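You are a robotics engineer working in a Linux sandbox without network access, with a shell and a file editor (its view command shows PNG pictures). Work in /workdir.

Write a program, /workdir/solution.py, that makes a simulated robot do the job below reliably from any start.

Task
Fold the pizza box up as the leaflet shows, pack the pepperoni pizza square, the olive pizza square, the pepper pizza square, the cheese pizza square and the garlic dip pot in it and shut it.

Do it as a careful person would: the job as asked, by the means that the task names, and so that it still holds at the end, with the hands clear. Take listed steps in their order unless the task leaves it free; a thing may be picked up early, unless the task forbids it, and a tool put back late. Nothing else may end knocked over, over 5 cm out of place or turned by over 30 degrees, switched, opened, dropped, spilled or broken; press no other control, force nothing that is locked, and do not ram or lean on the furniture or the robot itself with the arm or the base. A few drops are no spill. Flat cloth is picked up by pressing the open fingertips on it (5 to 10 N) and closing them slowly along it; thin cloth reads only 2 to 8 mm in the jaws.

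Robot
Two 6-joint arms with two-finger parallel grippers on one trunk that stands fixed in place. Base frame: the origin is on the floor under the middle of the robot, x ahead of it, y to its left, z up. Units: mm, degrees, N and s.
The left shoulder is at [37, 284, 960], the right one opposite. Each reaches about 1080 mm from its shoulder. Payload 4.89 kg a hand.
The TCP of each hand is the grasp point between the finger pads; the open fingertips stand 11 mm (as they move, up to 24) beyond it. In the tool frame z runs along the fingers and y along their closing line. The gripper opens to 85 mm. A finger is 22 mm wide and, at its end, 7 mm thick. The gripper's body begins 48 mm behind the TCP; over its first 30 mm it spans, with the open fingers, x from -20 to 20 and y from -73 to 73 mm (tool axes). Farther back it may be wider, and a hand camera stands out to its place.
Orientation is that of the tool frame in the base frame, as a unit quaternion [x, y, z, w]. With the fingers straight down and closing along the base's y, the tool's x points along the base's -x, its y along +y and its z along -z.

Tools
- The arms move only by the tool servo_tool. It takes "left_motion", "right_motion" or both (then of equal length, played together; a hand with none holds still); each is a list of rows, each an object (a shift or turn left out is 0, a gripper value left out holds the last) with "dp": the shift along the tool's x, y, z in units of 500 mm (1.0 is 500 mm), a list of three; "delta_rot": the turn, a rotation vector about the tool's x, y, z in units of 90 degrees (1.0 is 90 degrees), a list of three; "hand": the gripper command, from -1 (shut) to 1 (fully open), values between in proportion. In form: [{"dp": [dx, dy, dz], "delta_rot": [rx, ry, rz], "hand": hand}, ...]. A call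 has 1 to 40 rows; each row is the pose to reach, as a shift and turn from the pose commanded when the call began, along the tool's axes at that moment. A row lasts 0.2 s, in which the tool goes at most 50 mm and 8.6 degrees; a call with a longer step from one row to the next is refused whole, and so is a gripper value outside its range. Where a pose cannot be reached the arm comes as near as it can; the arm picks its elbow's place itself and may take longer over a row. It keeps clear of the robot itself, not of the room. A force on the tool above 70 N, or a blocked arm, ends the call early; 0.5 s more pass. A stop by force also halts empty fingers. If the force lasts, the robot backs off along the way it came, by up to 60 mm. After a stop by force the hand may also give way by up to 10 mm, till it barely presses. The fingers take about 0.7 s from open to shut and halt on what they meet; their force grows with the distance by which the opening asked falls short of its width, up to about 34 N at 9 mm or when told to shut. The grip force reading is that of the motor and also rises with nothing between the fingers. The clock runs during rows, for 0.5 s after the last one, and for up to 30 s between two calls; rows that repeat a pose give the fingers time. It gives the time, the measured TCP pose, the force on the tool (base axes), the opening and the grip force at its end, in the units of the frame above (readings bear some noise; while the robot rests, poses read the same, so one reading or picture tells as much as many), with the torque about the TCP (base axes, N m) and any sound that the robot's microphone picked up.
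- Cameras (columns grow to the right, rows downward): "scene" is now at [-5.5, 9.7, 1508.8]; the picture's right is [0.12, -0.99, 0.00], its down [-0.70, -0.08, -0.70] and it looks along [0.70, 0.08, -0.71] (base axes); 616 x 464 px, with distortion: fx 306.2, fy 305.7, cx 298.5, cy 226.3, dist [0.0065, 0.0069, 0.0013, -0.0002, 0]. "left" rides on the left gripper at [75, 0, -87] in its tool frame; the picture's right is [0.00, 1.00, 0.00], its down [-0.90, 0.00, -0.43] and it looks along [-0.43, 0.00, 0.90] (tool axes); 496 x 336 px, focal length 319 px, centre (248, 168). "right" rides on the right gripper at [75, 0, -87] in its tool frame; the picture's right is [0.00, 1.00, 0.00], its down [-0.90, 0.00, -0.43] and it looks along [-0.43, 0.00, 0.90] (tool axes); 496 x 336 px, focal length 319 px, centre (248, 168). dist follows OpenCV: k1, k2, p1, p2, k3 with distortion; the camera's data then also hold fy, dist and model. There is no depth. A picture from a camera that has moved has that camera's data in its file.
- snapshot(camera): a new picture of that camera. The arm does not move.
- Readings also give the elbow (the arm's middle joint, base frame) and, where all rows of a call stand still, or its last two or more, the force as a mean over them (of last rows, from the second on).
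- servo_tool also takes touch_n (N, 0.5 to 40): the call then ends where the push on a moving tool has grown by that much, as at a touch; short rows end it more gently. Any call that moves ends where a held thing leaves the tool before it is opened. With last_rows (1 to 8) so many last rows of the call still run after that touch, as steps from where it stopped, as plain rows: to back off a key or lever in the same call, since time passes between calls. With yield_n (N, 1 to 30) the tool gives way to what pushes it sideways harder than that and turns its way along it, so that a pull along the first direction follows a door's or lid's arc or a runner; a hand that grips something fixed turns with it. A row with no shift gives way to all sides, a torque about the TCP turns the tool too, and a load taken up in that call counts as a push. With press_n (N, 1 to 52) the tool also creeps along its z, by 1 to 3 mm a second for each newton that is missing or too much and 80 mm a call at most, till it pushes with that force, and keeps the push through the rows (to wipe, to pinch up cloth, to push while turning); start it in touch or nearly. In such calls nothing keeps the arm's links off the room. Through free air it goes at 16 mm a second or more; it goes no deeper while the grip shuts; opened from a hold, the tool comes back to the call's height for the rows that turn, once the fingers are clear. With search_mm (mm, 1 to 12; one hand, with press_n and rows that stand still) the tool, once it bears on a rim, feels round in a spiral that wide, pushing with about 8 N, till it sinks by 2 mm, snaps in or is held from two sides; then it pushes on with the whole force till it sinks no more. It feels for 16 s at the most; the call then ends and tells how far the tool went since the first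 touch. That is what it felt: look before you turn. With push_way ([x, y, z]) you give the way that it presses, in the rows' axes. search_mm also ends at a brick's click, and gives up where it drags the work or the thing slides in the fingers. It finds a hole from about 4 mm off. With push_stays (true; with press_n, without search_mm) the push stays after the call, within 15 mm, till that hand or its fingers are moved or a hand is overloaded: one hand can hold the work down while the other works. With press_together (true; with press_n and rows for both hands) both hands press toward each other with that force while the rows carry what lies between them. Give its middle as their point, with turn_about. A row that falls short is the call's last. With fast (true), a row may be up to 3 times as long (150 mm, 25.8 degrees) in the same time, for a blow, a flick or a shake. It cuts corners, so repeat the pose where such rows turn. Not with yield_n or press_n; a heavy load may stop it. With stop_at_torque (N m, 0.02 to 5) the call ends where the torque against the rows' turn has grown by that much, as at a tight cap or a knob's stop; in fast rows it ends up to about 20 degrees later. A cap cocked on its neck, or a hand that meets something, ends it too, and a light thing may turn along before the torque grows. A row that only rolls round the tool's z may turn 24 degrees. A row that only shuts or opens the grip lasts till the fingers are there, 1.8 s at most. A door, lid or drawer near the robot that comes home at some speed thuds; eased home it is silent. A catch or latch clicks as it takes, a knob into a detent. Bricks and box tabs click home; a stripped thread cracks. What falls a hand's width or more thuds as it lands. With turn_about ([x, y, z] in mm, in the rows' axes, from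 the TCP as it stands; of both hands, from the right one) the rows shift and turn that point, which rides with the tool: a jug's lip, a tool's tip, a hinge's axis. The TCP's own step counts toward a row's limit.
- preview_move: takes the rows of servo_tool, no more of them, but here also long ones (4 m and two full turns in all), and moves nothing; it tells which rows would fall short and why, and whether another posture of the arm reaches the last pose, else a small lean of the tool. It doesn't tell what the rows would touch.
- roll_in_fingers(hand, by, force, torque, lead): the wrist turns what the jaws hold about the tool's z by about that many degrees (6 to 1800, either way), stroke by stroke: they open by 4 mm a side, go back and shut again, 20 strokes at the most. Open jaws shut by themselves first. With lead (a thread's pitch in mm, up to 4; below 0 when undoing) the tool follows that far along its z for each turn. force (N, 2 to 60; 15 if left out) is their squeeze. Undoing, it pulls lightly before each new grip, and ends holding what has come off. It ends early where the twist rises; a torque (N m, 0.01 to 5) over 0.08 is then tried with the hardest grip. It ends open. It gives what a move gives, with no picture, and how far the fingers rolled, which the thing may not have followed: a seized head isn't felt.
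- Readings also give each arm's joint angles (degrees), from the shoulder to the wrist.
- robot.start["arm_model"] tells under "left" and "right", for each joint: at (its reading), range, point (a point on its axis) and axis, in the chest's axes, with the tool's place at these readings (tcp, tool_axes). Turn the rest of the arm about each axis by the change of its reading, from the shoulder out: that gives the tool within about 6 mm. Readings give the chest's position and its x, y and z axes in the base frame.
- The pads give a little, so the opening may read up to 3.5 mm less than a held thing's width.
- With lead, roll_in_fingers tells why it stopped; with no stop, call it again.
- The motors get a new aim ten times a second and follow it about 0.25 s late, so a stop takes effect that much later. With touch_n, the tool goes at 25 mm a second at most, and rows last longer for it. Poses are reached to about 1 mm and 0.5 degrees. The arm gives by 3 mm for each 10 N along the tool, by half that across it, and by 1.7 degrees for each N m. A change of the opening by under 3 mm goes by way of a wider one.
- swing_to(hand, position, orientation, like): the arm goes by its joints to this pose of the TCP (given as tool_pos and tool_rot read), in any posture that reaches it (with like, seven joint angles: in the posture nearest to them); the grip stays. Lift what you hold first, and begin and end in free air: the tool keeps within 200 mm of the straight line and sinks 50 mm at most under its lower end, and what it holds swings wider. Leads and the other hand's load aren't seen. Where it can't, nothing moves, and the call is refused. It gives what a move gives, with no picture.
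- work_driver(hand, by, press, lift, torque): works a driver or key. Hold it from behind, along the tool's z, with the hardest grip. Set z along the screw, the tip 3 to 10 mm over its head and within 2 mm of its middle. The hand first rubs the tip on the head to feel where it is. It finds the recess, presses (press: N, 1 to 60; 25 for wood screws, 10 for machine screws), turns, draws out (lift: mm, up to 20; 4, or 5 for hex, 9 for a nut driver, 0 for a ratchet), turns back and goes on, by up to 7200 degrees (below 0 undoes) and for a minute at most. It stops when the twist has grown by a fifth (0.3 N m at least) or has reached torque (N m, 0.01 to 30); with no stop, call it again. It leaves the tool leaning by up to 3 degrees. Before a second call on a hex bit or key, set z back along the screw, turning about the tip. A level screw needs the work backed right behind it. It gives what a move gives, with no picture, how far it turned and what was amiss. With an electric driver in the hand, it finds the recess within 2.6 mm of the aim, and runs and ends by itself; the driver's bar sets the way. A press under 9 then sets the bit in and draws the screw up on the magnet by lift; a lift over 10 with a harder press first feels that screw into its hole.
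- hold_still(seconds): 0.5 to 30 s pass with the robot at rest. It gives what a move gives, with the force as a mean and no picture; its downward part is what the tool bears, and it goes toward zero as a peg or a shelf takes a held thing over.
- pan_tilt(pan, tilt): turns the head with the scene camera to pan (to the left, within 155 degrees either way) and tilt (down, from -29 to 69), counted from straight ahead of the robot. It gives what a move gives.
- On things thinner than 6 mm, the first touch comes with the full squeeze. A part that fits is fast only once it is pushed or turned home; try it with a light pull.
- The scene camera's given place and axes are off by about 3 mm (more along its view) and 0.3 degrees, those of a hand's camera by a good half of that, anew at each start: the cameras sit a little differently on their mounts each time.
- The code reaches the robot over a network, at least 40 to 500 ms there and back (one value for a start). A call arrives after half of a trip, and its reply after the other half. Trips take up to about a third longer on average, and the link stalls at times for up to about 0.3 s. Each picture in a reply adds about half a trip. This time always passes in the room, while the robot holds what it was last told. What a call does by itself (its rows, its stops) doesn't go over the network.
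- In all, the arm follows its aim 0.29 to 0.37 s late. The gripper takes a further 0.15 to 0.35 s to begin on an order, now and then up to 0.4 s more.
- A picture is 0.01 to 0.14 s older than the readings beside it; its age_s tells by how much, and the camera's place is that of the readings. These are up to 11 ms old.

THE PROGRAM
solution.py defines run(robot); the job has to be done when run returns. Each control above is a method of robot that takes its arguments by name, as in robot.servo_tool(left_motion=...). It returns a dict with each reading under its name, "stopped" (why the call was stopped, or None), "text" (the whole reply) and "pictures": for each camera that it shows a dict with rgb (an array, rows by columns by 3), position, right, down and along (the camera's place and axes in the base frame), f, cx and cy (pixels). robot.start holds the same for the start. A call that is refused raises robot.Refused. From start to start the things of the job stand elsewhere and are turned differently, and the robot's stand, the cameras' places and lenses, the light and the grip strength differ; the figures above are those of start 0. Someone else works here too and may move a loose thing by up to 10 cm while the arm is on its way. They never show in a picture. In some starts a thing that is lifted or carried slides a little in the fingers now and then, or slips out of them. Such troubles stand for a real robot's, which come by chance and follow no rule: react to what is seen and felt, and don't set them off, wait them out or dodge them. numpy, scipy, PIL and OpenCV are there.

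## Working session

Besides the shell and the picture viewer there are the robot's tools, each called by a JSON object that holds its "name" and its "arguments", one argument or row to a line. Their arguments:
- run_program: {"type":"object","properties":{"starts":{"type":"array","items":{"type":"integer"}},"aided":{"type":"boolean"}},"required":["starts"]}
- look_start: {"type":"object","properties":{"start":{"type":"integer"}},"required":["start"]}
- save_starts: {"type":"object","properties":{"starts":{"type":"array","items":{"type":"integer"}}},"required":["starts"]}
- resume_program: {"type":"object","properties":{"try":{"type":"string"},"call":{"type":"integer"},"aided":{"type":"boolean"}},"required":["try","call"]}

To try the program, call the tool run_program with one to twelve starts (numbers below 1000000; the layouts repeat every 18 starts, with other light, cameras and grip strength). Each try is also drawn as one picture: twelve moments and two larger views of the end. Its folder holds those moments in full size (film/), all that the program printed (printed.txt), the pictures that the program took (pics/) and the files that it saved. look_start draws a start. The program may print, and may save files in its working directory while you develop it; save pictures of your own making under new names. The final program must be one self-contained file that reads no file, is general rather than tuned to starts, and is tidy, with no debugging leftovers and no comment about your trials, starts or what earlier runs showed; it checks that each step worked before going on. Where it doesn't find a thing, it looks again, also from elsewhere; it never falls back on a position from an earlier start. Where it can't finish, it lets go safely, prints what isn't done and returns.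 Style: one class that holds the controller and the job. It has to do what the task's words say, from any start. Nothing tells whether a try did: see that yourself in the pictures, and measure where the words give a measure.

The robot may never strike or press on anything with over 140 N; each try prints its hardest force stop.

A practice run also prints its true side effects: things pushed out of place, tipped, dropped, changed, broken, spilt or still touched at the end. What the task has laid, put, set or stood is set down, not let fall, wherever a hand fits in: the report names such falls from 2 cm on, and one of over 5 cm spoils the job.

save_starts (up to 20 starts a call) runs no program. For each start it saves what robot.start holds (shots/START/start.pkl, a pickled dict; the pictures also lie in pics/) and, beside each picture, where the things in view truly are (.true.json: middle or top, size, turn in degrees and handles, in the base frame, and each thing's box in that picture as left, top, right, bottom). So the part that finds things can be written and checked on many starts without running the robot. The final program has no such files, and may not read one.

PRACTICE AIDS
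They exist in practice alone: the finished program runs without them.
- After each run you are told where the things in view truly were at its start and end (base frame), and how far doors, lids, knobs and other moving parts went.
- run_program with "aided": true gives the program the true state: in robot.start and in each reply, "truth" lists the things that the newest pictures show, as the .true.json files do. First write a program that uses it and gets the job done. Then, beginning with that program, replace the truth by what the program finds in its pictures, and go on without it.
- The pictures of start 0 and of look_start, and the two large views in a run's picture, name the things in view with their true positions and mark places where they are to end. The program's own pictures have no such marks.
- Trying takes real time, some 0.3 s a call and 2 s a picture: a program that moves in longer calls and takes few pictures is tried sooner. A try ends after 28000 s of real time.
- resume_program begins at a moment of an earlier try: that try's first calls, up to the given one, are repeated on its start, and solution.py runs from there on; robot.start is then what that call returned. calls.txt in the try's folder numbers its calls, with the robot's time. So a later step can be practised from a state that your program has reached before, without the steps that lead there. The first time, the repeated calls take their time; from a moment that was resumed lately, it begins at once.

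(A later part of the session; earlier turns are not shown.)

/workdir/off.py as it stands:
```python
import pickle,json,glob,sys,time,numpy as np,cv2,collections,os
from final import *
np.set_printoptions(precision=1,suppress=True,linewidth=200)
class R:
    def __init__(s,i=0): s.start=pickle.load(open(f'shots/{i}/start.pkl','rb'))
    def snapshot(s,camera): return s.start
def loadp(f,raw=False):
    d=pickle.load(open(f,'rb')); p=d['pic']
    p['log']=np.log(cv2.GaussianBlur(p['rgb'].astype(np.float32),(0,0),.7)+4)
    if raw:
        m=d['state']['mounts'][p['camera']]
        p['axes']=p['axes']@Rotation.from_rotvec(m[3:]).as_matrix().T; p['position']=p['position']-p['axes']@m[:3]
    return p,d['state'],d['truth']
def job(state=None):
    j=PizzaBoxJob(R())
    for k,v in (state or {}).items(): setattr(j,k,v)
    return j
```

```bash
cd /workdir && wc -l final.py job.py dev.py devtail.py dry.py && cat final.py
```

```text
  892 final.py
  230 job.py
   77 dev.py
   51 devtail.py
   46 dry.py
 1296 total
"""Fold a pizza box up from its flat blank, pack it and shut it.

Box frame: the origin lies on the table under the middle of the box's floor, u runs across the
blank away from the robot, v along it (front wall at v < 0, lid at v > 0) and z up.
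A pose is (TCP position, tool axes, opening of the jaws or None). Units: mm, degrees, N.
"""
import re
from functools import partial

import cv2
import numpy as np
from scipy.ndimage import gaussian_filter1d
from scipy.spatial.transform import Rotation

U, V, UP = np.eye(3)
HANDS = ("left", "right")
CAMERAS = ("scene", *HANDS)
ARM_BASE = {"left": np.array([60, 420, 960.0]), "right": np.array([60, -420, 960.0])}
REACH = 800                                   # longest span asked of upper arm and forearm
CAMERA_PLACE = np.array([75, 0, -87.0])       # hand camera, in the tool frame
CAMERA_AXIS = np.array([-0.43, 0, 0.903])
USUAL_TABLE_HEIGHT = 740.0                    # where the measurement of the height begins
CARD_TONE = np.array([1, -1.35, 0.35], np.float32)    # mix of log colours that ignores shadows

POT = "garlic dip pot"
SLOTS = {"pepperoni pizza square": (46, 55), "olive pizza square": (-46, 55),
         "pepper pizza square": (46, -54), "cheese pizza square": (-46, -54), POT: (0, 0.5)}


def sin(degrees):
    return np.sin(np.radians(degrees))


def cos(degrees):
    return np.cos(np.radians(degrees))


def unit(vector):
    return np.asarray(vector, float) / np.linalg.norm(vector, axis=-1, keepdims=True)


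def rot(axis, degrees):
    return Rotation.from_rotvec(unit(axis) * degrees, degrees=True).as_matrix()


def turn_between(first, second):
    """Rotation vector, in degrees and in the first frame, that leads to the second frame."""
    return Rotation.from_matrix(first.T @ second).as_rotvec(degrees=True)


def heading(axes):
    return np.degrees(np.arctan2(axes[1, 0], axes[0, 0]))


def frame(z, y):
    """Tool axes with the fingers along z, closing along y."""
    return np.stack([np.cross(y, z), y, z], axis=1).astype(float)


def lean(along=0, roll=0, across=0):
    """Tool axes in the box frame: fingers down and rolled, then tipped toward +v and toward -u."""
    return rot(U, along) @ rot(V, across) @ frame(-UP, V) @ rot(UP, roll)


def tip_length(opening):
    """How far the fingertips stand beyond the TCP."""
    return 24 - 58 * (0.996 - np.sqrt(1 - ((opening / 2 - 5.2) / 58) ** 2))


def panel_way(angle):
    """Direction (inward, up) of a panel that is folded up by this angle."""
    return np.array([-cos(angle), sin(angle)])


def rectangle(half_u, half_v):
    return np.array([(half_u, half_v), (-half_u, half_v), (-half_u, -half_v), (half_u, -half_v)], float)


class PizzaBoxJob:
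    """Controller, eyes and job steps. A check that fails raises RuntimeError."""

    def __init__(self, robot):
        self.robot = robot
        self.now = robot.start
        self.aim = {hand: self.pose(hand) for hand in HANDS}
        self.heard = ""
        self.holder = None                    # the hand that presses the box onto the table
        self.origin = np.array([0, 0, USUAL_TABLE_HEIGHT])
        self.axes = np.eye(3)
        self.box_seen = False
        self.panels = self.blank()
        self.bent = dict.fromkeys(self.panels, 0.0)
        self.table_edge = None                # a point on the table's front edge
        self.table_axes = None
        self.tray = None                      # middle and axes
        self.mounts = {camera: np.zeros(6) for camera in CAMERAS}     # measured shift and turn of each camera
        self.food = {}                        # name: (middle, heading of the long side)

    @staticmethod
    def blank():
        """The panels as they lie flat. Name: (parent, point on the crease, its axis, outline)."""
        def both_sides(*half):
            return list(half) + [(-u, v) for u, v in reversed(half)]

        panels = {
            "floor": (None, (0, 0), U, rectangle(96.5, 101.5)),
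            "front": ("floor", (0, -101.5), -U, both_sides((96, -101.5), (96, -149.5))),
            "top": ("front", (0, -149.5), -U, both_sides((94, -149.5), (94, -156.3))),
            "inner": ("top", (0, -156.3), -U, both_sides(
                (93.4, -156.3), (90.4, -202.2), (69, -202.2), (69, -205), (36, -205), (36, -202.2))),
            "back": ("floor", (0, 101.5), U, both_sides((96, 101.5), (96, 149.5))),
            "lid": ("back", (0, 149.5), U, both_sides((93, 149.5), (93, 343.8))),
            "flap": ("lid", (0, 342.4), U, both_sides((86.8, 342.4), (75.8, 382.3))),
        }
        side = np.array([(96.5, -100), (144, -100), (144, 96), (96.5, 96)])
        ear = np.array([(99, 98), (142.2, 98), (142.2, 137), (132, 155.7), (99, 155.7)])
        wing = np.array([(93, 153), (117, 172.3), (131.7, 198.5), (131.7, 320.7), (93, 335.7)])
        for su in (-1, 1):
            panels["side", su] = ("floor", (su * 96.5, 0), -su * V, side * (su, 1))
            panels["wing", su] = ("lid", (su * 92, 0), -su * V, wing * (su, 1))
            for sv in (-1, 1):
                panels["ear", su, sv] = (("side", su), (0, sv * 98 - 2), sv * U, ear * (su, sv) - (0, 2))
        return panels

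    @staticmethod
    def check(condition, trouble):
        if not condition:
            raise RuntimeError(trouble)

    # ------------------------------------------------------------------ readings and frames

    def pose(self, hand):
        return np.array(self.now[hand + "_tool_pos"]), Rotation.from_quat(self.now[hand + "_tool_rot"]).as_matrix()

    def force(self, hand):
        """Force on the tool, in the box frame."""
        return self.axes.T @ self.now[hand + "_contact_force"]

    def opening(self, hand):
        return self.now[hand + "_width"]

    def tip(self, hand):
        """The point between the fingertips, in the box frame."""
        place, tool = self.pose(hand)
        return self.in_box(place + tip_length(self.opening(hand)) * tool[:, 2])

    def in_box(self, points):
        return (points - self.origin) @ self.axes

    def in_base(self, points):
        return self.origin + np.asarray(points, float) @ self.axes.T

    def at(self, tip, tool, opening=0):
        """The pose for a fingertip point and tool axes that are given in the box frame."""
        tool = self.axes @ tool
        return self.in_base(tip) - tip_length(opening) * tool[:, 2], tool, opening

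    def shifted(self, hand, shift=(0, 0, 0), opening=None):
        """The commanded pose, moved by a shift that is given in the box frame."""
        return self.aim[hand][0] + self.axes @ shift, self.aim[hand][1], opening

    @staticmethod
    def wrist(hand, place, tool):
        """For a pose: the span of the arm, and the tool's axes were the last joint at zero."""
        joint = place - 242.1 * tool[:, 2] - ARM_BASE[hand]
        offset = np.sign(ARM_BASE[hand][1]) * np.arcsin(133.3 / np.hypot(*joint[:2]))
        swing = np.arctan2(joint[1], joint[0]) + offset
        normal = np.array([-np.sin(swing), np.cos(swing), 0])
        link = unit(np.cross(tool[:, 2], normal))
        span = np.linalg.norm(np.cross(joint - 100 * link, normal))
        return span, frame(tool[:, 2], np.cross(link, tool[:, 2]))

    def span(self, hand, pose):
        return self.wrist(hand, *pose[:2])[0]

    def reaching(self, hand, points, tool, offset):
        """The tool's axes, leaned as far as it takes to bring a point of the tool to all the points."""
        axis = np.cross(points[0] - ARM_BASE[hand], UP)
        for angle in range(0, 50, 3):
            leaned = rot(axis, angle) @ tool
            if all(self.span(hand, (point - leaned @ offset, leaned)) < REACH for point in points):
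                break
        return leaned

    # ------------------------------------------------------------------ motion

    def rows(self, hand, poses, step=45, turn=8, start=None):
        """Rows that lead in straight lines through the poses."""
        place, tool = (start or self.aim[hand])[:2]
        rows = []
        for goal, goal_tool, opening in poses:
            twist = turn_between(tool, goal_tool)
            count = int(np.ceil(max(1, np.linalg.norm(goal - place) / step, np.linalg.norm(twist) / turn)))
            for part in np.arange(1, count + 1) / count:
                partway = Rotation.from_rotvec(twist * part, degrees=True).as_matrix()
                rows.append((place + (goal - place) * part, tool @ partway, opening))
            place, tool = goal, goal_tool
        return rows

    def route(self, hand, poses):
        """Rows through free air that roll the tool the way round which the last joint allows."""
        place, tool = self.aim[hand]
        rows = []
        for goal, goal_tool, opening in poses:
            zero, goal_zero = self.wrist(hand, place, tool)[1], self.wrist(hand, goal, goal_tool)[1]
            roll, goal_roll = heading(zero.T @ tool), heading(goal_zero.T @ goal_tool)
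            twist = turn_between(zero, goal_zero)
            turning = np.linalg.norm(twist + (goal_roll - roll) * UP)
            count = int(np.ceil(max(1, np.linalg.norm(goal - place) / 45, turning / 8)))
            for part in np.arange(1, count + 1) / count:
                partway = zero @ Rotation.from_rotvec(twist * part, degrees=True).as_matrix()
                rows.append((place + (goal - place) * part, partway @ rot(UP, roll + (goal_roll - roll) * part), opening))
            place, tool = goal, goal_tool
        return rows

    def play(self, motions, **options):
        """Play a list of poses for each hand named. Tells whether the move ended at a touch."""
        while any(motions.values()):
            motions = {hand: self.rows(hand, poses, 48, 8.4) for hand, poses in motions.items()}
            length = max(len(rows) for rows in motions.values())
            motions = {hand: rows + rows[-1:] * (length - len(rows)) for hand, rows in motions.items()}
            self.send({hand: rows[:40] for hand, rows in motions.items()}, options)
            stopped, done = self.now["stopped"], 40
            if stopped and "as was asked" in stopped:
                return True
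            if stopped:
                self.check("held thing left" in stopped, stopped)
                done = min(int(re.search(r"row (\d+)", stopped).group(1)), length - 1)
            self.check("out of reach" not in self.now["text"], "a pose is out of reach")
            motions = {hand: rows[done:] for hand, rows in motions.items()}
        return False

    def send(self, motions, options):
        """Make one call of servo_tool and keep track of the commanded poses."""
        arguments = dict(options)
        for hand, rows in motions.items():
            place, tool = self.aim[hand]
            arguments[hand + "_motion"] = [
                {"dp": list(tool.T @ (goal - place) / 500), "delta_rot": list(turn_between(tool, goal_tool) / 90),
                 **({} if opening is None else {"hand": float(np.clip(opening / 42.5 - 1, -1, 1))})}
                for goal, goal_tool, opening in rows]
        self.now = self.robot.servo_tool(**arguments)
        self.heard += " ".join(re.findall(r"heard:.*", self.now["text"]))
        stopped = self.now["stopped"] or ""
        for hand, rows in motions.items():
            goal, goal_tool, _ = rows[-1]
            place, tool = self.pose(hand)
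            force = np.array(self.now[hand + "_contact_force"])
            if "the measured one" in stopped or "out of reach" in self.now["text"]:
                self.aim[hand] = place, tool
            elif stopped or "press_n" in options:
                give = tool @ (tool.T @ force * (0.15, 0.15, 0.3))
                self.aim[hand] = place - give, goal_tool if np.linalg.norm(turn_between(tool, goal_tool)) < 1.7 else tool
            elif np.linalg.norm(force) < 2 and not options:
                error = place - goal
                self.aim[hand] = goal + error * (1 if np.linalg.norm(error) > 3 else 0.5), goal_tool
            else:
                self.aim[hand] = goal, goal_tool

    def move(self, hand, poses, step=45, turn=8, **options):
        return self.play({hand: self.rows(hand, poses, step, turn)}, **options)

    def travel(self, hand, *poses):
        self.play({hand: self.route(hand, poses)})

    def feel(self, hand, pose, newtons):
        """Move slowly toward a pose. Tells whether something was touched on the way."""
        return self.move(hand, [pose], step=4, touch_n=newtons)

    def press(self, hand, newtons, way=-UP, shift=(0, 0, 0), rows=7):
        """Push along a way of the box frame, and keep the push up after the call."""
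        pose = self.shifted(hand, shift)
        self.play({hand: [pose] * rows}, press_n=newtons, push_stays=True, push_way=list(pose[1].T @ self.axes @ way))

    def rise(self, hand, height, opening=None):
        """Go straight up until the fingertips are that high over the table."""
        rest = max(20, height - self.tip(hand)[2])
        self.move(hand, [self.shifted(hand, 20 * UP, opening), self.shifted(hand, rest * UP, opening)], step=30)
        self.aim[hand] = self.pose(hand)

    # ------------------------------------------------------------------ pictures

    def picture(self, camera):
        picture = dict(self.robot.snapshot(camera=camera)["pictures"][camera])
        picture["log"] = np.log(cv2.GaussianBlur(picture["rgb"].astype(np.float32), (0, 0), 0.7) + 4)
        picture["axes"] = np.stack([picture["right"], picture["down"], picture["along"]], axis=1)
        picture["camera"] = camera
        self.remount(picture, self.mounts[camera])
        return picture

    @staticmethod
    def remount(picture, change):
        """Shift and turn a picture's camera along its own axes."""
        picture["position"] = picture["position"] + picture["axes"] @ change[:3]
        picture["axes"] = picture["axes"] @ Rotation.from_rotvec(change[3:]).as_matrix()

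    @staticmethod
    def pixels(picture, points):
        seen = (points - picture["position"]) @ picture["axes"]
        x, y = np.moveaxis(seen[..., :2] / np.maximum(seen[..., 2:], 10), -1, 0)
        k1, k2, p1, p2, _ = picture.get("dist", np.zeros(5))
        r2 = x * x + y * y
        gain = 1 + k1 * r2 + k2 * r2 * r2
        x, y = x * gain + 2 * p1 * x * y + p2 * (r2 + 2 * x * x), y * gain + p1 * (r2 + 2 * y * y) + 2 * p2 * x * y
        focal = picture["f"], picture.get("fy", picture["f"])
        return np.stack([x, y], axis=-1) * focal + (picture["cx"] - 0.5, picture["cy"] - 0.5)

    def colours(self, picture, points):
        """Log colours at a two-dimensional array of points; zero outside the picture."""
        return cv2.remap(picture["log"], self.pixels(picture, points).astype(np.float32), None, cv2.INTER_LINEAR)

    @staticmethod
    def grid(middle, half_u, half_v, pitch, axes=np.eye(3)):
        """Points of a level grid; rows run along u, columns along v."""
< truncated lines 322-648 >
..., 110), leaned), self.at((*spot, 60), leaned))
            self.holder = hand
            if self.feel(hand, self.at((*spot, -8), leaned), 5) and self.tip(hand)[2] < 14:
                self.press(hand, 25, shift=1.5 * unit(self.in_box(ARM_BASE[hand]) * (1, 1, 0)))
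            self.locate(**rolls)
            if self.force(hand)[2] > 15 and np.linalg.norm(self.tip(hand)[:2] - spot) < 14 and self.well_placed(2.2):
                return
            self.release()
        self.check(False, "the box cannot be held down")

    def release(self):
        if self.holder:
            self.rise(self.holder, 120)
        self.holder = None

    # ------------------------------------------------------------------ lifting flat panels

    def pad_pose(self, edge, inward, camera, depth, height):
        """Jaws half open, with the outer finger's pad that far inward of an edge and the camera toward a side."""
        across = inward * cos(5) + UP * sin(5)
        tool = frame(inward * sin(5) - UP * cos(5), across)
        if tool[:, 0] @ camera < 0:
            tool = tool @ rot(UP, 180)
        return self.at(edge + inward * depth + UP * height + across * 25, tool, 50)

    def engage(self, hand, edge, inward, camera, depth, approach=False):
        """Set the outer finger on the table and push its pad against the edge. Tells how far inward that is."""
        pose = partial(self.pad_pose, edge, inward, camera, depth - 8)
        if approach:
            self.travel(hand, pose(75), pose(28))
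        else:
            self.move(hand, [pose(7)])
        self.check(self.feel(hand, pose(-8), 3), "no table beside the edge")
        self.check(self.tip(hand)[2] < (5.3 if approach else 12), "something lies beside the edge")
        self.press(hand, 11, inward, 5 * inward - 0.7 * UP)
        return (self.tip(hand) - edge) @ inward - self.opening(hand) / 2

    @staticmethod
    def preload(angle, push):
        """How far to aim beyond a panel's edge (inward, up) to push along the panel and to bend its crease."""
        return (5 * min(1, angle / 18) * panel_way(angle + 90) - push * panel_way(angle)) / (3.2, 2.2)

    def scoop(self, hand, edge, inward, camera, length, angle):
        """Lift a panel by the friction of a pad on its edge and let it spring back. Tells where the edge was."""
        plane = np.stack([inward, UP], axis=1)
        rim = lambda a: length * panel_way(a) + 1.5 * panel_way(a - 90)
        depth = 0
        for attempt in range(6):
            depth = self.engage(hand, edge, inward, camera, depth, approach=attempt == 0)
            self.check(abs(depth) < 14, "the edge is not where it was seen")
            start = rim(0) + self.preload(0, -self.force(hand) @ inward)
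            self.move(hand, [self.shifted(hand, plane @ (rim(a) + self.preload(a, 16 + attempt) - start))
                             for a in np.r_[0, 0, np.linspace(0, angle, int(angle / 3.8) + 1)]])
            held = self.force(hand) @ plane @ panel_way(angle) > 3
            self.move(hand, [self.shifted(hand, plane @ step) for step in ((-10, 2), (length * (cos(angle) - 1) - 18, -4))])
            self.aim[hand] = self.pose(hand)
            if held:
                return depth
        self.check(False, "the edge slips off the finger")

    # ------------------------------------------------------------------ the steps of the leaflet

    def fold_side(self, su):
        """Fold a side far past upright, so that it springs back to stand."""
        self.hold("right", (0, -15), lean(33, -90), left=90)
        edge, inward, hand, first, over = np.array([su * 144.5, 28, 0]), -su * U, "left", 38, 148
        plane = np.stack([inward, UP], axis=1)
        depth = self.scoop(hand, edge, inward, V, 48, first)
        depth = self.engage(hand, edge, inward, V, depth)
        self.check(abs(depth) < 16, "the side's edge is not felt")
        rest = 0.6 * (first - 13)
        rim = lambda a: 48 * panel_way(a) + 1.5 * panel_way(a - 90)
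        tip = lambda a: rim(a) - (rim(rest)[1] + 0.9) * panel_way(max(a, 85))
        path = lambda a: tip(a) + self.preload(a, np.interp(a, (15, 40, 70), (9, 5, 0)))
        start = tip(rest) + self.preload(0, -self.force(hand) @ inward)
        self.move(hand, [self.shifted(hand, plane @ (path(a) - start))
                         for a in np.r_[np.linspace(rest, 50, 7), np.linspace(50, over, 11)[1:]]])
        goal = self.pad_pose(edge, inward, V, depth + tip(over)[0] - tip(rest)[0], 1.5 + tip(over)[1])[0]
        self.move(hand, [self.shifted(hand, 1.15 * (goal - self.pose(hand)[0]) @ self.axes)] * 15)
        resisted = np.linalg.norm(self.force(hand)) > 4
        way_back = [path(a) - path(over) for a in np.linspace(over, 0.55 * over, 5)[1:]]
        way_back += [way_back[-1] + step for step in ((-8, 10), (-12, 50))]
        self.move(hand, [self.shifted(hand, plane @ step) for step in way_back])
        self.aim[hand] = self.pose(hand)
        self.check(resisted, "the side slipped off the finger")
        self.bent.update({("side", su): 84, ("ear", su, 1): -10, ("ear", su, -1): -10})

    def fold_ear(self, su, sv):
        """Sweep an ear inward and pinch it flat against its side; it springs back square."""
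        if sv > 0:
            self.hold("right", (0, -15), lean(33, -90), look=su < 0, left=90)
            hand, tool = "left", lean(0, 90)
        else:
            self.hold("left", (0, 45), lean(-20, 90), look=su > 0, right=-90)
            hand = "right"
            tools = [lean(tilt, -90) for tilt in range(0, 41, 4)]
            tool = next((t for t in tools if self.span(hand, self.at((su * 141, -138, 70), t)) < REACH), tools[-1])

        def finger(u, v, opening, z=12):
            return self.at((su * (u + opening / 2), sv * v, z), tool, opening)

        self.travel(hand, finger(138, 138, 6, 75))
        self.move(hand, [finger(142, 134, 8)])
        self.move(hand, [finger(100, 137, 42), finger(78, 130, 42), finger(70, 112, 42)], step=18)
        resisted = np.linalg.norm(self.force(hand)) > 1.2
        self.move(hand, [finger(66, 92, 42), finger(62, 78, 42), finger(71, 74, 42)] + [finger(85, 74, 14)] * 8, step=18)
        self.move(hand, [finger(69, 74, 46)] * 3 + [finger(62, 85, 46), finger(66, 122, 46, 16), finger(66, 122, 46, 80)], step=25)
        self.bent["ear", su, sv] = 90

    def roll_front(self):
        """Raise the front wall, turn its inner wall down over the ears and press the tabs into their slots."""
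        self.hold("left", (0, 45), lean(-20, 90), right=-90)
        hand = "right"
        crease = np.array([self.scoop(hand, np.array([0, -201.0, 0]), V, U, 48, 68) - 100.5, 1.5])

        def face(wall, bend, distance):
            """A point (v, z) on the inner wall's outside, for the front wall's angle and the bend after it."""
            return (crease + 48 * panel_way(wall) + 6.8 * panel_way(wall + bend / 2)
                    + distance * panel_way(wall + bend) + 1.5 * panel_way(wall + bend - 90))

        def jaws(point, opening):
            """The inner finger's pad at a point (v, z)."""
            return self.at((0, point[0] - opening / 2, point[1]), lean(0, 180), opening)

        def behind(wall, bend):
            """Where the inner finger's pad is when the finger's back bears on the inner wall's end."""
            angle, step, back = wall + bend, np.array([12, 6]), np.array([6.5, 0])
            point = face(wall, bend, 44.7) - np.interp(angle, (110, 180), (11, 4)) * panel_way(max(angle, 90)) - step
            if angle > 90:
                point += panel_way(angle - 90) * max(0, (step - back) @ panel_way(angle - 90))
            return np.array([point[0], max(point[1], 7.5)])

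        bend_at = partial(np.interp, xp=(0, 5, 20, 45, 65, 92), fp=(22, 31, 45, 55, 65, 78))
        self.move(hand, [jaws(behind(0, 20) + step, 0) for step in ((-8, 30), (-6, 1.5), (-2, 1.5))]
                  + [jaws(behind(wall, bend_at(wall)), 0) for wall in (0, 2, 5, 10, 17, 24, 31, 38, 45)])
        self.move(hand, [jaws(behind(wall, bend_at(wall)), opening)
                         for wall, opening in zip(np.linspace(50, 92, 8), np.linspace(0, 36, 8))]
                  + [jaws(behind(93, bend), 38) for bend in (82, 87)])
        for bends in (np.linspace(95, 135, 6), np.linspace(140, 168, 5)):
            points = [face(92, bend, np.interp(bend, (90, 170), (28.5, 32))) for bend in bends]
            self.move(hand, [jaws(point, point[0] - crease[0] + 1) for point in points])
        middle = crease[0] + 3.4
        self.heard = ""
        self.move(hand, [self.at((0, middle, z), lean(0, 180), opening) for z, opening in ((22, 10), (24, 7), (25, 7), (25, 7))]
                  + [self.at((10, middle, 28), lean(0, 180, -48), 7)], turn=6)
        for newtons in (20, 35, 48):
            self.press(hand, newtons, rows=8)
            if self.heard.count("click") > 1:
                break
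        self.move(hand, [self.shifted(hand, opening=opening) for opening in (24, 24, 55, 55, 55)])
        self.rise(hand, 110)
        self.check(self.heard.count("click") > 1, "the tabs did not click into their slots")
        self.bent.update(front=89, top=83, inner=96)

    def hold_for_lid(self, look=True):
        self.hold("right", (-15, 20), lean(30, 180, -22), look, left=0)

    def raise_back(self):
        """Hook the flap up, take it in the fingers and swing the lid until the back wall stands."""
        self.hold_for_lid()
        hand = "left"
        crease = np.array([self.scoop(hand, np.array([0, 381.5, 0]), -V, -U, 39, 55) - 100.5, 1.5])

        def on_flap(wall, lid, flap, distance):
            """A point (-v, z) of the flap."""
            return crease + 48 * panel_way(wall) + 193 * panel_way(wall + lid) + distance * panel_way(wall + lid + flap)

        def hook(slope, flap, overlap):
            return self.pad_pose(np.zeros(3), -V, -U, *(on_flap(0.55 * slope, 0.45 * slope, flap, 39) - (1, overlap)))

        def grip(wall, lid, flap, opening, aside=0):
            depth, height = on_flap(wall, lid, flap, 19)
            return self.at((0, -depth - aside, height), lean(wall + lid + flap - 90), opening)

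        lifting = ((0, 34, 14), (0, 42, 14), (1, 48, 14), (3, 50, 14), (6, 50, 14), (10, 50, 14), (15, 48, 15),
                   (21, 45, 16), (28, 42, 17), (35, 39, 18), (42, 36, 19), (49, 34, 20), (55, 33, 21))
        self.play({hand: self.rows(hand, [hook(0, 0, -4), hook(0, 25, 14)], step=10) + [hook(*stage) for stage in lifting]})
        self.move(hand, [grip(30, 25, 33, opening, opening / 2) for opening in (36, 22, 8, 0, 0, 0)])
        self.check(self.opening(hand) > 1.5, "the flap is not in the fingers")
        self.move(hand, [grip(wall, 25 - 10 * part, 33 - 33 * part, 0) for wall, part in np.linspace((30, 0), (90, 1), 13)[1:]])
        self.play({hand: [self.shifted(hand)] * 13}, press_n=7, push_way=[0, 0, -1])
        self.move(hand, [grip(wall, 10, 0, 0) for wall in np.linspace(91, 48, 9)[1:]]
                  + [grip(48, 10, 0, opening) for opening in (30, 60, 80)])
        self.move(hand, [self.shifted(hand, -60 * self.aim[hand][1][:, 2] @ self.axes)])
        self.bent.update(back=33, lid=18, flap=6)
        if not self.well_placed(2.2):
            self.release()

    def on_lid(self, tip, tool, opening):
        """The pose for a point and axes given in the raised lid's frame, whose origin is on the lid's crease."""
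        wall, slope = self.bent["back"] + 2, rot(U, self.bent["back"] + self.bent["lid"] + 4)
        return self.at((0, 101.5 + 48 * cos(wall), 1.5 + 48 * sin(wall)) + slope @ tip, slope @ tool, opening)

    def bend_by_grip(self, pose, angle, rest, opening):
        """Take a panel in the left fingers, turn it about its crease, let it come back and let go."""
        self.travel("left", pose(0, 80, 75))
        self.move("left", [pose(0, 80, 45)])
        self.check(not self.feel("left", pose(0, 80, 0), 4), "the fingers met the lid")
        self.move("left", [pose(0, closing, 0) for closing in (50, 20, 0, 0, 0, 0)])
        self.check(self.opening("left") > 1.5, "the card is not in the fingers")
        self.move("left", [pose(a, 0, 0) for a in np.linspace(0, angle, int(angle / 7.5) + 1)[1:]] + [pose(angle, 0, 0)] * 5)
        self.move("left", [pose(a, 0, 0) for a in np.linspace(angle, rest, 9)[1:]]
                  + [pose(rest, opening, back) for back in (0, 0, 0, 30, 60, 85)])

    def fold_wing(self, su):
        """Turn a wing of the lid in, then pinch it flat against the lid; it springs back just past square."""
        self.hold_for_lid(look=False)
        tool = frame(np.array([-su * sin(18), -cos(18), 0]), -UP)

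        def gripping(angle, opening, back):
            turn = rot(V, -su * angle)
            return self.on_lid(su * 92 * U + turn @ ((su * 21, 153, 0) - back * tool[:, 2]), turn @ tool, opening)

        def straddling(angle, opening, back=0, under=0):
            rolled = tool @ rot(UP, -su * angle)
            pad = np.array([su * 68, 152, -1.5 - 11 * sin(angle) - under])
            return self.on_lid(pad - rolled[:, 1] * opening / 2 - back * tool[:, 2], rolled, opening)

        self.bend_by_grip(gripping, 130, 70, 30)
        self.move("left", [straddling(0, 80, 85, 38), straddling(0, 80, 0, 38), straddling(0, 80), straddling(44, 80)])
        closing = ((44, 66), (43, 57), (37, 54), (30, 50), (23, 46), (16, 42), (9, 37), (3, 31), (0, 24), (0, 16), (0, 10))
        self.move("left", [straddling(*stage) for stage in closing] + [straddling(0, 6)] * 12)
        pinched = self.opening("left")
        self.move("left", [straddling(0, opening) for opening in (20, 40, 60, 80, 80)]
                  + [straddling(0, 80, 0, 30), straddling(0, 80, 85, 30)])
        self.check(pinched < 12, "the wing is not pinched flat")
        self.bent["wing", su] = 98

    def fold_flap(self):
        self.hold_for_lid(look=False)

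        def gripping(angle, opening, back):
            turn = rot(U, angle)
            return self.on_lid(193 * V + turn @ V * (17 + back), turn @ frame(-V, -UP), opening)

        self.bend_by_grip(gripping, 115, 60, 50)
        self.bent["flap"] = 62
        self.release()

    # ------------------------------------------------------------------ the whole job

    def steps(self):
        """What is to be done, in its order."""
        where = {-1: "near", 1: "far"}
        steps = [("lay the blank out", self.lay_out)]
        steps += [(f"fold the {where[su]} side up", partial(self.fold_side, su)) for su in (-1, 1)]
        steps += [(f"fold the {where[su]} {end} ear in", partial(self.fold_ear, su, sv))
                  for su, sv, end in ((-1, 1, "back"), (1, 1, "back"), (1, -1, "front"), (-1, -1, "front"))]
        steps += [("lock the front wall", self.roll_front), ("fold the back wall up", self.raise_back)]
        steps += [(f"fold the lid's {where[su]} wing in", partial(self.fold_wing, su)) for su in (1, -1)]
        steps += [("fold the lid's flap in", self.fold_flap)]
        return steps
```

```bash
cd /workdir && sed -n 320,652p final.py
```

```text
        """Cover of the cells of a square grid by polygons that are given from its middle."""
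        cells = round(half / pitch)
        mask = np.zeros((3 * (2 * cells + 1),) * 2, np.uint8)
        for polygon in polygons:
            corners = (polygon[:, 1::-1] / pitch + cells) * 3 + 1
            cv2.fillPoly(mask, [np.round(corners * 16).astype(np.int32)], 255, shift=4)
        return cv2.resize(mask, None, fx=1 / 3, fy=1 / 3, interpolation=cv2.INTER_AREA).astype(np.float32) / 255

    @staticmethod
    def match(evidence, stencil, headings):
        """For each cell the best score and heading. A stencil gives the areas that should be high and low."""
        scores = []
        for angle in headings:
            high, low = stencil(angle)
            kernel = high / high.sum() - low / low.sum()
            scores.append(cv2.filter2D(evidence.astype(np.float32), -1, kernel, borderType=cv2.BORDER_CONSTANT))
        return np.max(scores, axis=0), np.asarray(headings)[np.argmax(scores, axis=0)]

    def table_map(self, scene):
        """The table's plane from above: points, and card tone and brightness compared with the bare table."""
        points = self.grid(np.array([750, 150, self.origin[2]]), 500, 750, 5)
        colours = self.colours(scene, points)
        tone, light = colours @ CARD_TONE, colours[..., 1]
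        bright = light > np.percentile(light, 85)
        return points, tone - np.percentile(tone[bright], 40), light - np.median(light[bright])

    # ------------------------------------------------------------------ finding the box

    def shape(self):
        """The panels as they are folded now. Name: (corners in the box frame, normal, lies flat)."""
        placed, shape = {None: (np.eye(3), 1.5 * UP, True)}, {}
        for name, (parent, crease, axis, outline) in self.panels.items():
            turn, shift, flat = placed[parent]
            fold, crease = rot(axis, self.bent[name]), np.array([*crease, 0])
            turn, shift, flat = turn @ fold, shift + turn @ (crease - fold @ crease), flat and not self.bent[name]
            placed[name] = turn, shift, flat
            shape[name] = np.array(outline) @ turn[:, :2].T + shift, turn[:, 2], flat
        return shape

    def search_box(self, scene):
        """Match the box's silhouette over the whole table. Takes the best place, unless the known one does as well."""
        points, tone, light = self.table_map(scene)
        evidence = np.clip(tone / 0.045 - 1, -1, 1) * ((light > -1.7) & (abs(tone - 0.05) < 0.17))
        outlines = [corners for corners, _, _ in self.shape().values()]

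        def stencil(angle):
            eye = scene["position"] - self.origin
            turned = [corners @ rot(UP, angle).T for corners in outlines]
            inside = self.filled([eye + (c - eye) * eye[2] / (eye[2] - c[:, 2:]) for c in turned], 650 if self.bent["back"] else 430, 5)
            return inside, cv2.dilate(inside, np.ones((11, 11))) - inside

        yaw = heading(self.axes)
        for _ in range(2):
            score, angle = self.match(evidence, stencil, yaw + np.arange(-36, 37, 3) * (1 if self.box_seen else 2))
            best = np.unravel_index(score.argmax(), score.shape)
            near = (np.linalg.norm(points - self.origin, axis=-1) < 9) & (abs(angle - yaw) < 4)
            if self.box_seen and score[near].max(initial=0) > 0.88 * score[best]:
                break
            if score[best] > 0.6:
                self.origin, self.axes, yaw, self.box_seen = points[best], rot(UP, angle[best]), angle[best], True
        return score[best] > 0.6

    def find_edges(self, picture, leeway):
        """Points on the box's silhouette, their outward normals, how far out the edge is seen, and weights."""
        shape = self.shape()
        firm = ("front", "top", ("side", -1), ("side", 1)) if self.bent["inner"] > 80 else ()
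        cover = np.zeros(picture["log"].shape[:2], np.uint8)
        points, normals, thickness = [], [], []
        for name, (corners, normal, flat) in shape.items():
            corners = self.in_base(corners)
            cv2.fillPoly(cover, [np.clip(self.pixels(picture, corners), -9999, 9999).round().astype(np.int32)], 1)
            for start, end in zip(corners, np.roll(corners, 1, axis=0)) if flat or name in firm else ():
                along = np.arange(4, np.linalg.norm(end - start) - 3.9, 4)
                out = unit(np.cross(end - start, start - picture["position"]))
                out *= np.sign(out @ (start - corners.mean(axis=0)))
                points += [start + unit(end - start) * distance for distance in along]
                normals += [out] * len(along)
                thickness += [1.5 * abs(out @ self.axes @ normal)] * len(along)
        points, normals, thickness = np.array(points), np.array(normals), np.array(thickness)
        pitch = np.maximum((points - picture["position"]) @ picture["along"], 100) / picture["f"]
        beyond = self.pixels(picture, points + normals * (4 + 1.5 * pitch[:, None])).astype(np.float32)
        free = cv2.remap(cover, beyond[None], None, cv2.INTER_NEAREST, borderValue=1)[0] == 0
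        if free.sum() < 10:
            return points[:0], normals[:0], pitch[:0], pitch[:0]
        points, normals, thickness, pitch = points[free], normals[free], thickness[free], pitch[free]

        pixel = np.median(pitch)
        reach = int(2 * leeway / pixel) + 1
        across = np.arange(-reach - 8, reach + 9) * pixel / 2
        colours = self.colours(picture, points[:, None] + normals[:, None] * across[:, None])
        cardness = colours @ CARD_TONE - 0.04 * colours[..., 1]
        drop = -gaussian_filter1d(cardness, 3, axis=1, order=1)[:, 8:-8] * 7.5
        peak, each = drop.argmax(axis=1), np.arange(len(points))
        dimmest = np.minimum(colours[each, peak + 2, 1], colours[each, peak + 14, 1])
        good = ((drop[each, peak] > 0.035) & (drop[each, peak] < 0.22) & (peak > 0) & (peak < 2 * reach)
                & (dimmest > np.percentile(picture["log"][..., 1], 95) - 1.5))
        offsets = across[peak + 8] - thickness
        return points[good], normals[good], offsets[good], 1 / (0.5 + 0.5 * pitch[good])

    def fit_box(self, pictures, height=False, mounts=False):
        """Fit the box's place to its edges, if asked also the table's height and the cameras' mounts.

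        Tells how firmly the edges fix the place.
        """
        mount_scatter = np.repeat([1.2, 0.002, 0.6, 0.001, 0.6, 0.001], 3)
        pull = np.r_[0.05, 0.05, 0.05, 0.05, mount_scatter ** -2]
        for leeway in (14, 8, 5):
            effects, offsets, weights = [], [], []
            for picture in pictures:
                points, normals, offset, weight = self.find_edges(picture, leeway)
                effect = np.zeros((len(points), 22))
                effect[:, :3] = normals * (1, 1, height)
                effect[:, 3] = np.cross(points - self.origin, normals)[:, 2] / 100
                first = 4 + 6 * CAMERAS.index(picture["camera"])
                effect[:, first:first + 3] = -normals @ picture["axes"] * mounts
                effect[:, first + 3:first + 6] = np.cross(normals, points - picture["position"]) @ picture["axes"] * mounts
                effects.append(effect), offsets.append(offset), weights.append(weight)
            effect, offsets, weights = map(np.concatenate, (effects, offsets, weights))
            so_far = np.concatenate([np.zeros(4), *self.mounts.values()]) * mounts
            change = np.zeros(22)
            for spread in (8, 4, 2, 1.2, 1.2):
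                trusted = effect.T * weights ** 2 / (1 + (weights * (offsets - effect @ change) / spread) ** 2) ** 2
                change = np.linalg.solve(trusted @ effect + np.diag(pull), trusted @ offsets - pull * so_far)
            self.origin = self.origin + change[:3]
            self.axes = rot(UP, np.degrees(change[3] / 100)) @ self.axes
            for camera, mount in zip(CAMERAS, change[4:].reshape(3, 6)):
                self.mounts[camera] = self.mounts[camera] + mount
                for picture in pictures:
                    self.remount(picture, mount * (picture["camera"] == camera))
        return np.linalg.eigvalsh(trusted[[0, 1, 3]] @ effect[:, [0, 1, 3]])[0]

    def view_pose(self, hand, point, tool, distance):
        """The pose from which the hand's camera looks at a point of the base frame."""
        sight = CAMERA_PLACE + distance * CAMERA_AXIS
        tool = self.reaching(hand, [point], tool, sight)
        return point - tool @ sight, tool, 85

    def view_box(self, hand, roll, farther=0):
        """Rows that bring a hand's camera over its own end of the box."""
        if hand == "left":
            spot, distance = ((0, 60, 30), 430) if self.bent["back"] else ((0, 250, 0), 330)
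        else:
            spot, distance = ((0, -30, 30), 320) if self.bent["front"] else ((0, -140, 0), 310)
        return self.route(hand, [self.view_pose(hand, self.in_base(spot), self.axes @ lean(0, roll), distance + farther)])

    def locate(self, **rolls):
        """Measure the box's place with the head camera and those of the hands named, each at the given roll."""
        for farther in (0, 0, 60, 120):
            before = self.origin
            self.play({hand: self.view_box(hand, roll, farther) for hand, roll in rolls.items()})
            pictures = [self.picture(camera) for camera in ("scene", *rolls)]
            self.search_box(pictures[0])
            if self.fit_box(pictures) > 3 and np.linalg.norm(self.origin - before) < 40:
                return pictures
        self.check(False, "the box is not seen well enough")

    # ------------------------------------------------------------------ the table and the tray

    def find_table_edge(self, scene):
        """The long step from light to dark between the blank and the robot."""
        best = 0
        for angle in heading(self.axes) + np.arange(-60, 50, 0.75):
            axes = rot(UP, angle)
            points = self.grid(self.origin - 170 * axes[:, 0], 220, 380, 4, axes)[:, ::3]
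            light = self.colours(scene, points)[..., 1]
            step = np.clip(light[6:] - light[:-6], -0.3, 1.5).mean(axis=1) ** 2 + np.clip(light[4:-2] - light[2:-4], 0, 1).mean(axis=1)
            if step.max() > best:
                best, row, found = step.max(), step.argmax(), (axes, points, light)
        self.table_axes, points, light = found
        clear = light[row + 6] - light[row] > 0.7
        self.check(clear.sum() > 15, "the table's edge is not found")
        profile = np.median(np.exp(light[row:row + 10, clear] - light[row + 9, clear]), axis=1)
        inward = 4 * np.interp(0.8, np.maximum.accumulate(profile), np.arange(10))
        self.table_edge = points[row].mean(axis=0) + inward * self.table_axes[:, 0]

    def find_tray(self, scene):
        """The dark rectangle on the table, beside the box."""
        points, _, light = self.table_map(scene)

        def stencil(angle):
            inner, rim, outer = (self.filled([rectangle(145 + grown, 95 + grown) @ rot(UP, angle)[:2, :2].T], 200, 5)
                                 for grown in (-16, 0, 14))
            return rim - inner, outer - rim

        score, angle = self.match(np.clip(-light / 0.9, 0, 1), stencil, np.arange(-90, 90, 3))
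        depth, beside = ((points - self.table_edge) @ self.table_axes[:, axis] for axis in (0, 1))
        score *= (depth > 60) & (depth < 520) & (beside < -150) & (beside > -650)
        best = np.unravel_index(score.argmax(), score.shape)
        self.check(score[best] > 0.35, "the tray is not found")
        self.tray = points[best], rot(UP, angle[best])

    def rest_pose(self, hand):
        """A pose beside the head camera's view of the table."""
        return ARM_BASE[hand] + (430, 0, 130), lean(), 85

    def survey(self):
        """Find the blank, the table's edge and the tray with the head camera."""
        for pan in (None, 10, 35, -15):
            if pan is not None:
                self.play({hand: self.route(hand, [self.rest_pose(hand)]) for hand in HANDS})
                self.robot.pan_tilt(pan=pan, tilt=45)
            scene = self.picture("scene")
            if self.search_box(scene) and self.fit_box([scene], height=True) > 2:
                self.find_table_edge(scene)
                self.find_tray(scene)
                return scene
        self.check(False, "the blank is not found")

    def calibrate(self, overview):
        """Measure the cameras' mounts from views of the flat blank at two rolls of each hand."""
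        scene_mount = self.mounts["scene"]
        pictures = self.locate(left=0, right=0)
        origin = self.origin
        pictures += self.locate(left=90, right=-90)
        self.check(np.linalg.norm(self.origin - origin) < 8, "the blank moved between two looks")
        self.fit_box(pictures, mounts=True)
        self.remount(overview, self.mounts["scene"] - scene_mount)
        self.find_table_edge(overview)
        self.find_tray(overview)

    # ------------------------------------------------------------------ placing and holding the box

    def place_by_edge(self, depth, gap):
        """The place that far in from the table's edge whose distance from the tray along the edge is the gap."""
        middle, axes = self.tray
        corners = middle + rectangle(145, 95) @ axes[:, :2].T
        rim = np.concatenate([np.linspace(a, b, 20) for a, b in zip(corners, np.roll(corners, 1, axis=0))])
        u, v, _ = ((rim - self.table_edge) @ self.table_axes).T
        clearance = np.clip(abs(u - depth) - 160, 0, 120) / 2
        return (self.table_edge + self.table_axes @ (depth, np.max(v - clearance) + gap, 0)) * (1, 1, 0) + self.origin * UP

    def work_place(self):
        """Middle and axes for the box: along the table's edge, or turned to the robot once the lid is up."""
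        if not self.bent["back"]:
            return self.place_by_edge(118, 246), self.table_axes
        twist = -heading(self.table_axes)
        extent = 100 * (abs(sin(twist)) + abs(cos(twist)))
        return self.place_by_edge(extent + 12, extent + 70), np.eye(3)

    def well_placed(self, slack=1.0):
        origin, axes = self.work_place()
        u, v, _ = (self.origin - origin) @ axes / slack
        return abs(u) < 9 and -10 < v < 25 and abs(heading(axes.T @ self.axes)) < 3 * slack

    def drag(self):
        """Slide the blank toward its work place under a fingertip of each hand."""
        origin, axes = self.work_place()
        shift, twist = 1.08 * (origin - self.origin), 1.1 * heading(self.axes.T @ axes)
        parts = np.linspace(0, 1, int(max(4, (np.linalg.norm(shift) + 5 * abs(twist)) / 10)))
        front = ((0, -45), (50, -45)) if self.bent["front"] else ((0, -185), (60, -185), (60, -125), (50, -45))
        choices = {"left": ((0, 330), (70, 330), (75, 280), (80, 230), (80, 165), (80, 125)), "right": front}
        paths = {}
        for hand, spots in choices.items():
            borne = [spot for spot in spots if (self.in_base((*spot, 0)) - self.table_edge) @ self.table_axes[:, 0] > 25]
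            spot = (*(borne or spots[::-1])[0], 3)
            paths[hand] = [self.origin + shift * part + self.axes @ rot(UP, twist * part) @ spot for part in parts]

        def above(hand, height, index=0):
            away = paths[hand][0] - ARM_BASE[hand]
            tool = rot(UP, np.degrees(np.arctan2(away[1], away[0]))) @ lean(0, 0, -tilt)
            return paths[hand][index] + height * UP - tip_length(0) * tool[:, 2], tool, 0

        for tilt in range(9, 37, 3):
            if all(self.span(hand, above(hand, 90, index)) < REACH for hand in HANDS for index in (0, -1)):
                break
        start = 60 if self.bent["side", -1] else 20
        self.play({hand: self.route(hand, [above(hand, 90), above(hand, start)]) for hand in HANDS})
        for hand in HANDS:
            self.check(self.feel(hand, above(hand, -18), 4) and self.tip(hand)[2] < 18, "no card under the finger")
        self.origin = self.origin + (self.tip("left")[2] - 6 * sin(tilt) - 2.5) * UP
        self.play({hand: [self.shifted(hand, self.axes.T @ (point - path[0])) for point in path[:1] * 4 + path]
                   for hand, path in paths.items()}, press_n=28, push_way=list(-self.aim["left"][1][2]))
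        self.origin, self.axes = origin * (1, 1, 0) + self.origin * UP, axes
        self.play({hand: [self.shifted(hand, height * UP) for height in (15, 45, 85, 120)] for hand in HANDS})
        self.aim = {hand: self.pose(hand) for hand in HANDS}

    def carry(self):
        """Slide the box, its lid up, to its work place by the front wall."""
        self.travel("left", self.rest_pose("left"))
        origin, axes = self.work_place()
        tool = self.axes.T @ self.reaching("right", [self.in_base((0, -98, 110))], self.axes @ lean(), tip_length(60) * UP)
        self.travel("right", self.at((0, -98, 110), tool, 60), self.at((0, -98, 62), tool, 60))
        self.check(not self.feel("right", self.at((0, -98, 30), tool, 60), 3), "the fingers met the box")
        self.move("right", [self.at((0, -98, 30), tool, opening) for opening in (45, 30, 18, 10, 6, 6, 6)])
        self.check(self.opening("right") > 7.5, "the front wall is not in the fingers")
        self.origin, self.axes = origin, axes
        self.move("right", [self.at((0, -98, 30), tool, 6)], step=14, turn=4)
        self.move("right", [self.at((0, -98, 30), tool, opening) for opening in (20, 40, 55, 55)])
        self.rise("right", 110)

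    def arrange(self):
        """Move the box until it lies where both hands can work on it."""
        for _ in range(6):
            if self.well_placed():
                return
            if self.bent["back"]:
                self.carry()
                self.locate(left=0)
            else:
                self.drag()
                self.locate(left=0, right=0)
        self.check(self.well_placed(2), "the box does not slide into place")

    def lay_out(self):
        """Bring the blank within reach of both hands, square to the table."""
        overview = self.survey()
        self.drag()
        self.locate(left=0, right=0)
        self.arrange()
        self.calibrate(overview)

    def hold(self, hand, spot, tool, look=True, **rolls):
        """Have a hand press the box's floor down, and measure the box with the other, whose roll is given."""
        if self.holder == hand:
            return self.locate(**rolls) if look else None
        self.release()
        for _ in range(3):
            if not self.well_placed(2.2):
                self.arrange()
            leaned = self.axes.T @ self.reaching(hand, [self.in_base((*spot, 110))], self.axes @ tool, tip_length(0) * UP)
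            self.play({other: self.view_box(other, roll) for other, roll in rolls.items()})
            self.travel(hand, self.at((*spot, 110), leaned), self.at((*spot, 60), leaned))
            self.holder = hand
            if self.feel(hand, self.at((*spot, -8), leaned), 5) and self.tip(hand)[2] < 14:
                self.press(hand, 25, shift=1.5 * unit(self.in_box(ARM_BASE[hand]) * (1, 1, 0)))
            self.locate(**rolls)
            if self.force(hand)[2] > 15 and np.linalg.norm(self.tip(hand)[:2] - spot) < 14 and self.well_placed(2.2):
                return
            self.release()
        self.check(False, "the box cannot be held down")

    def release(self):
        if self.holder:
```

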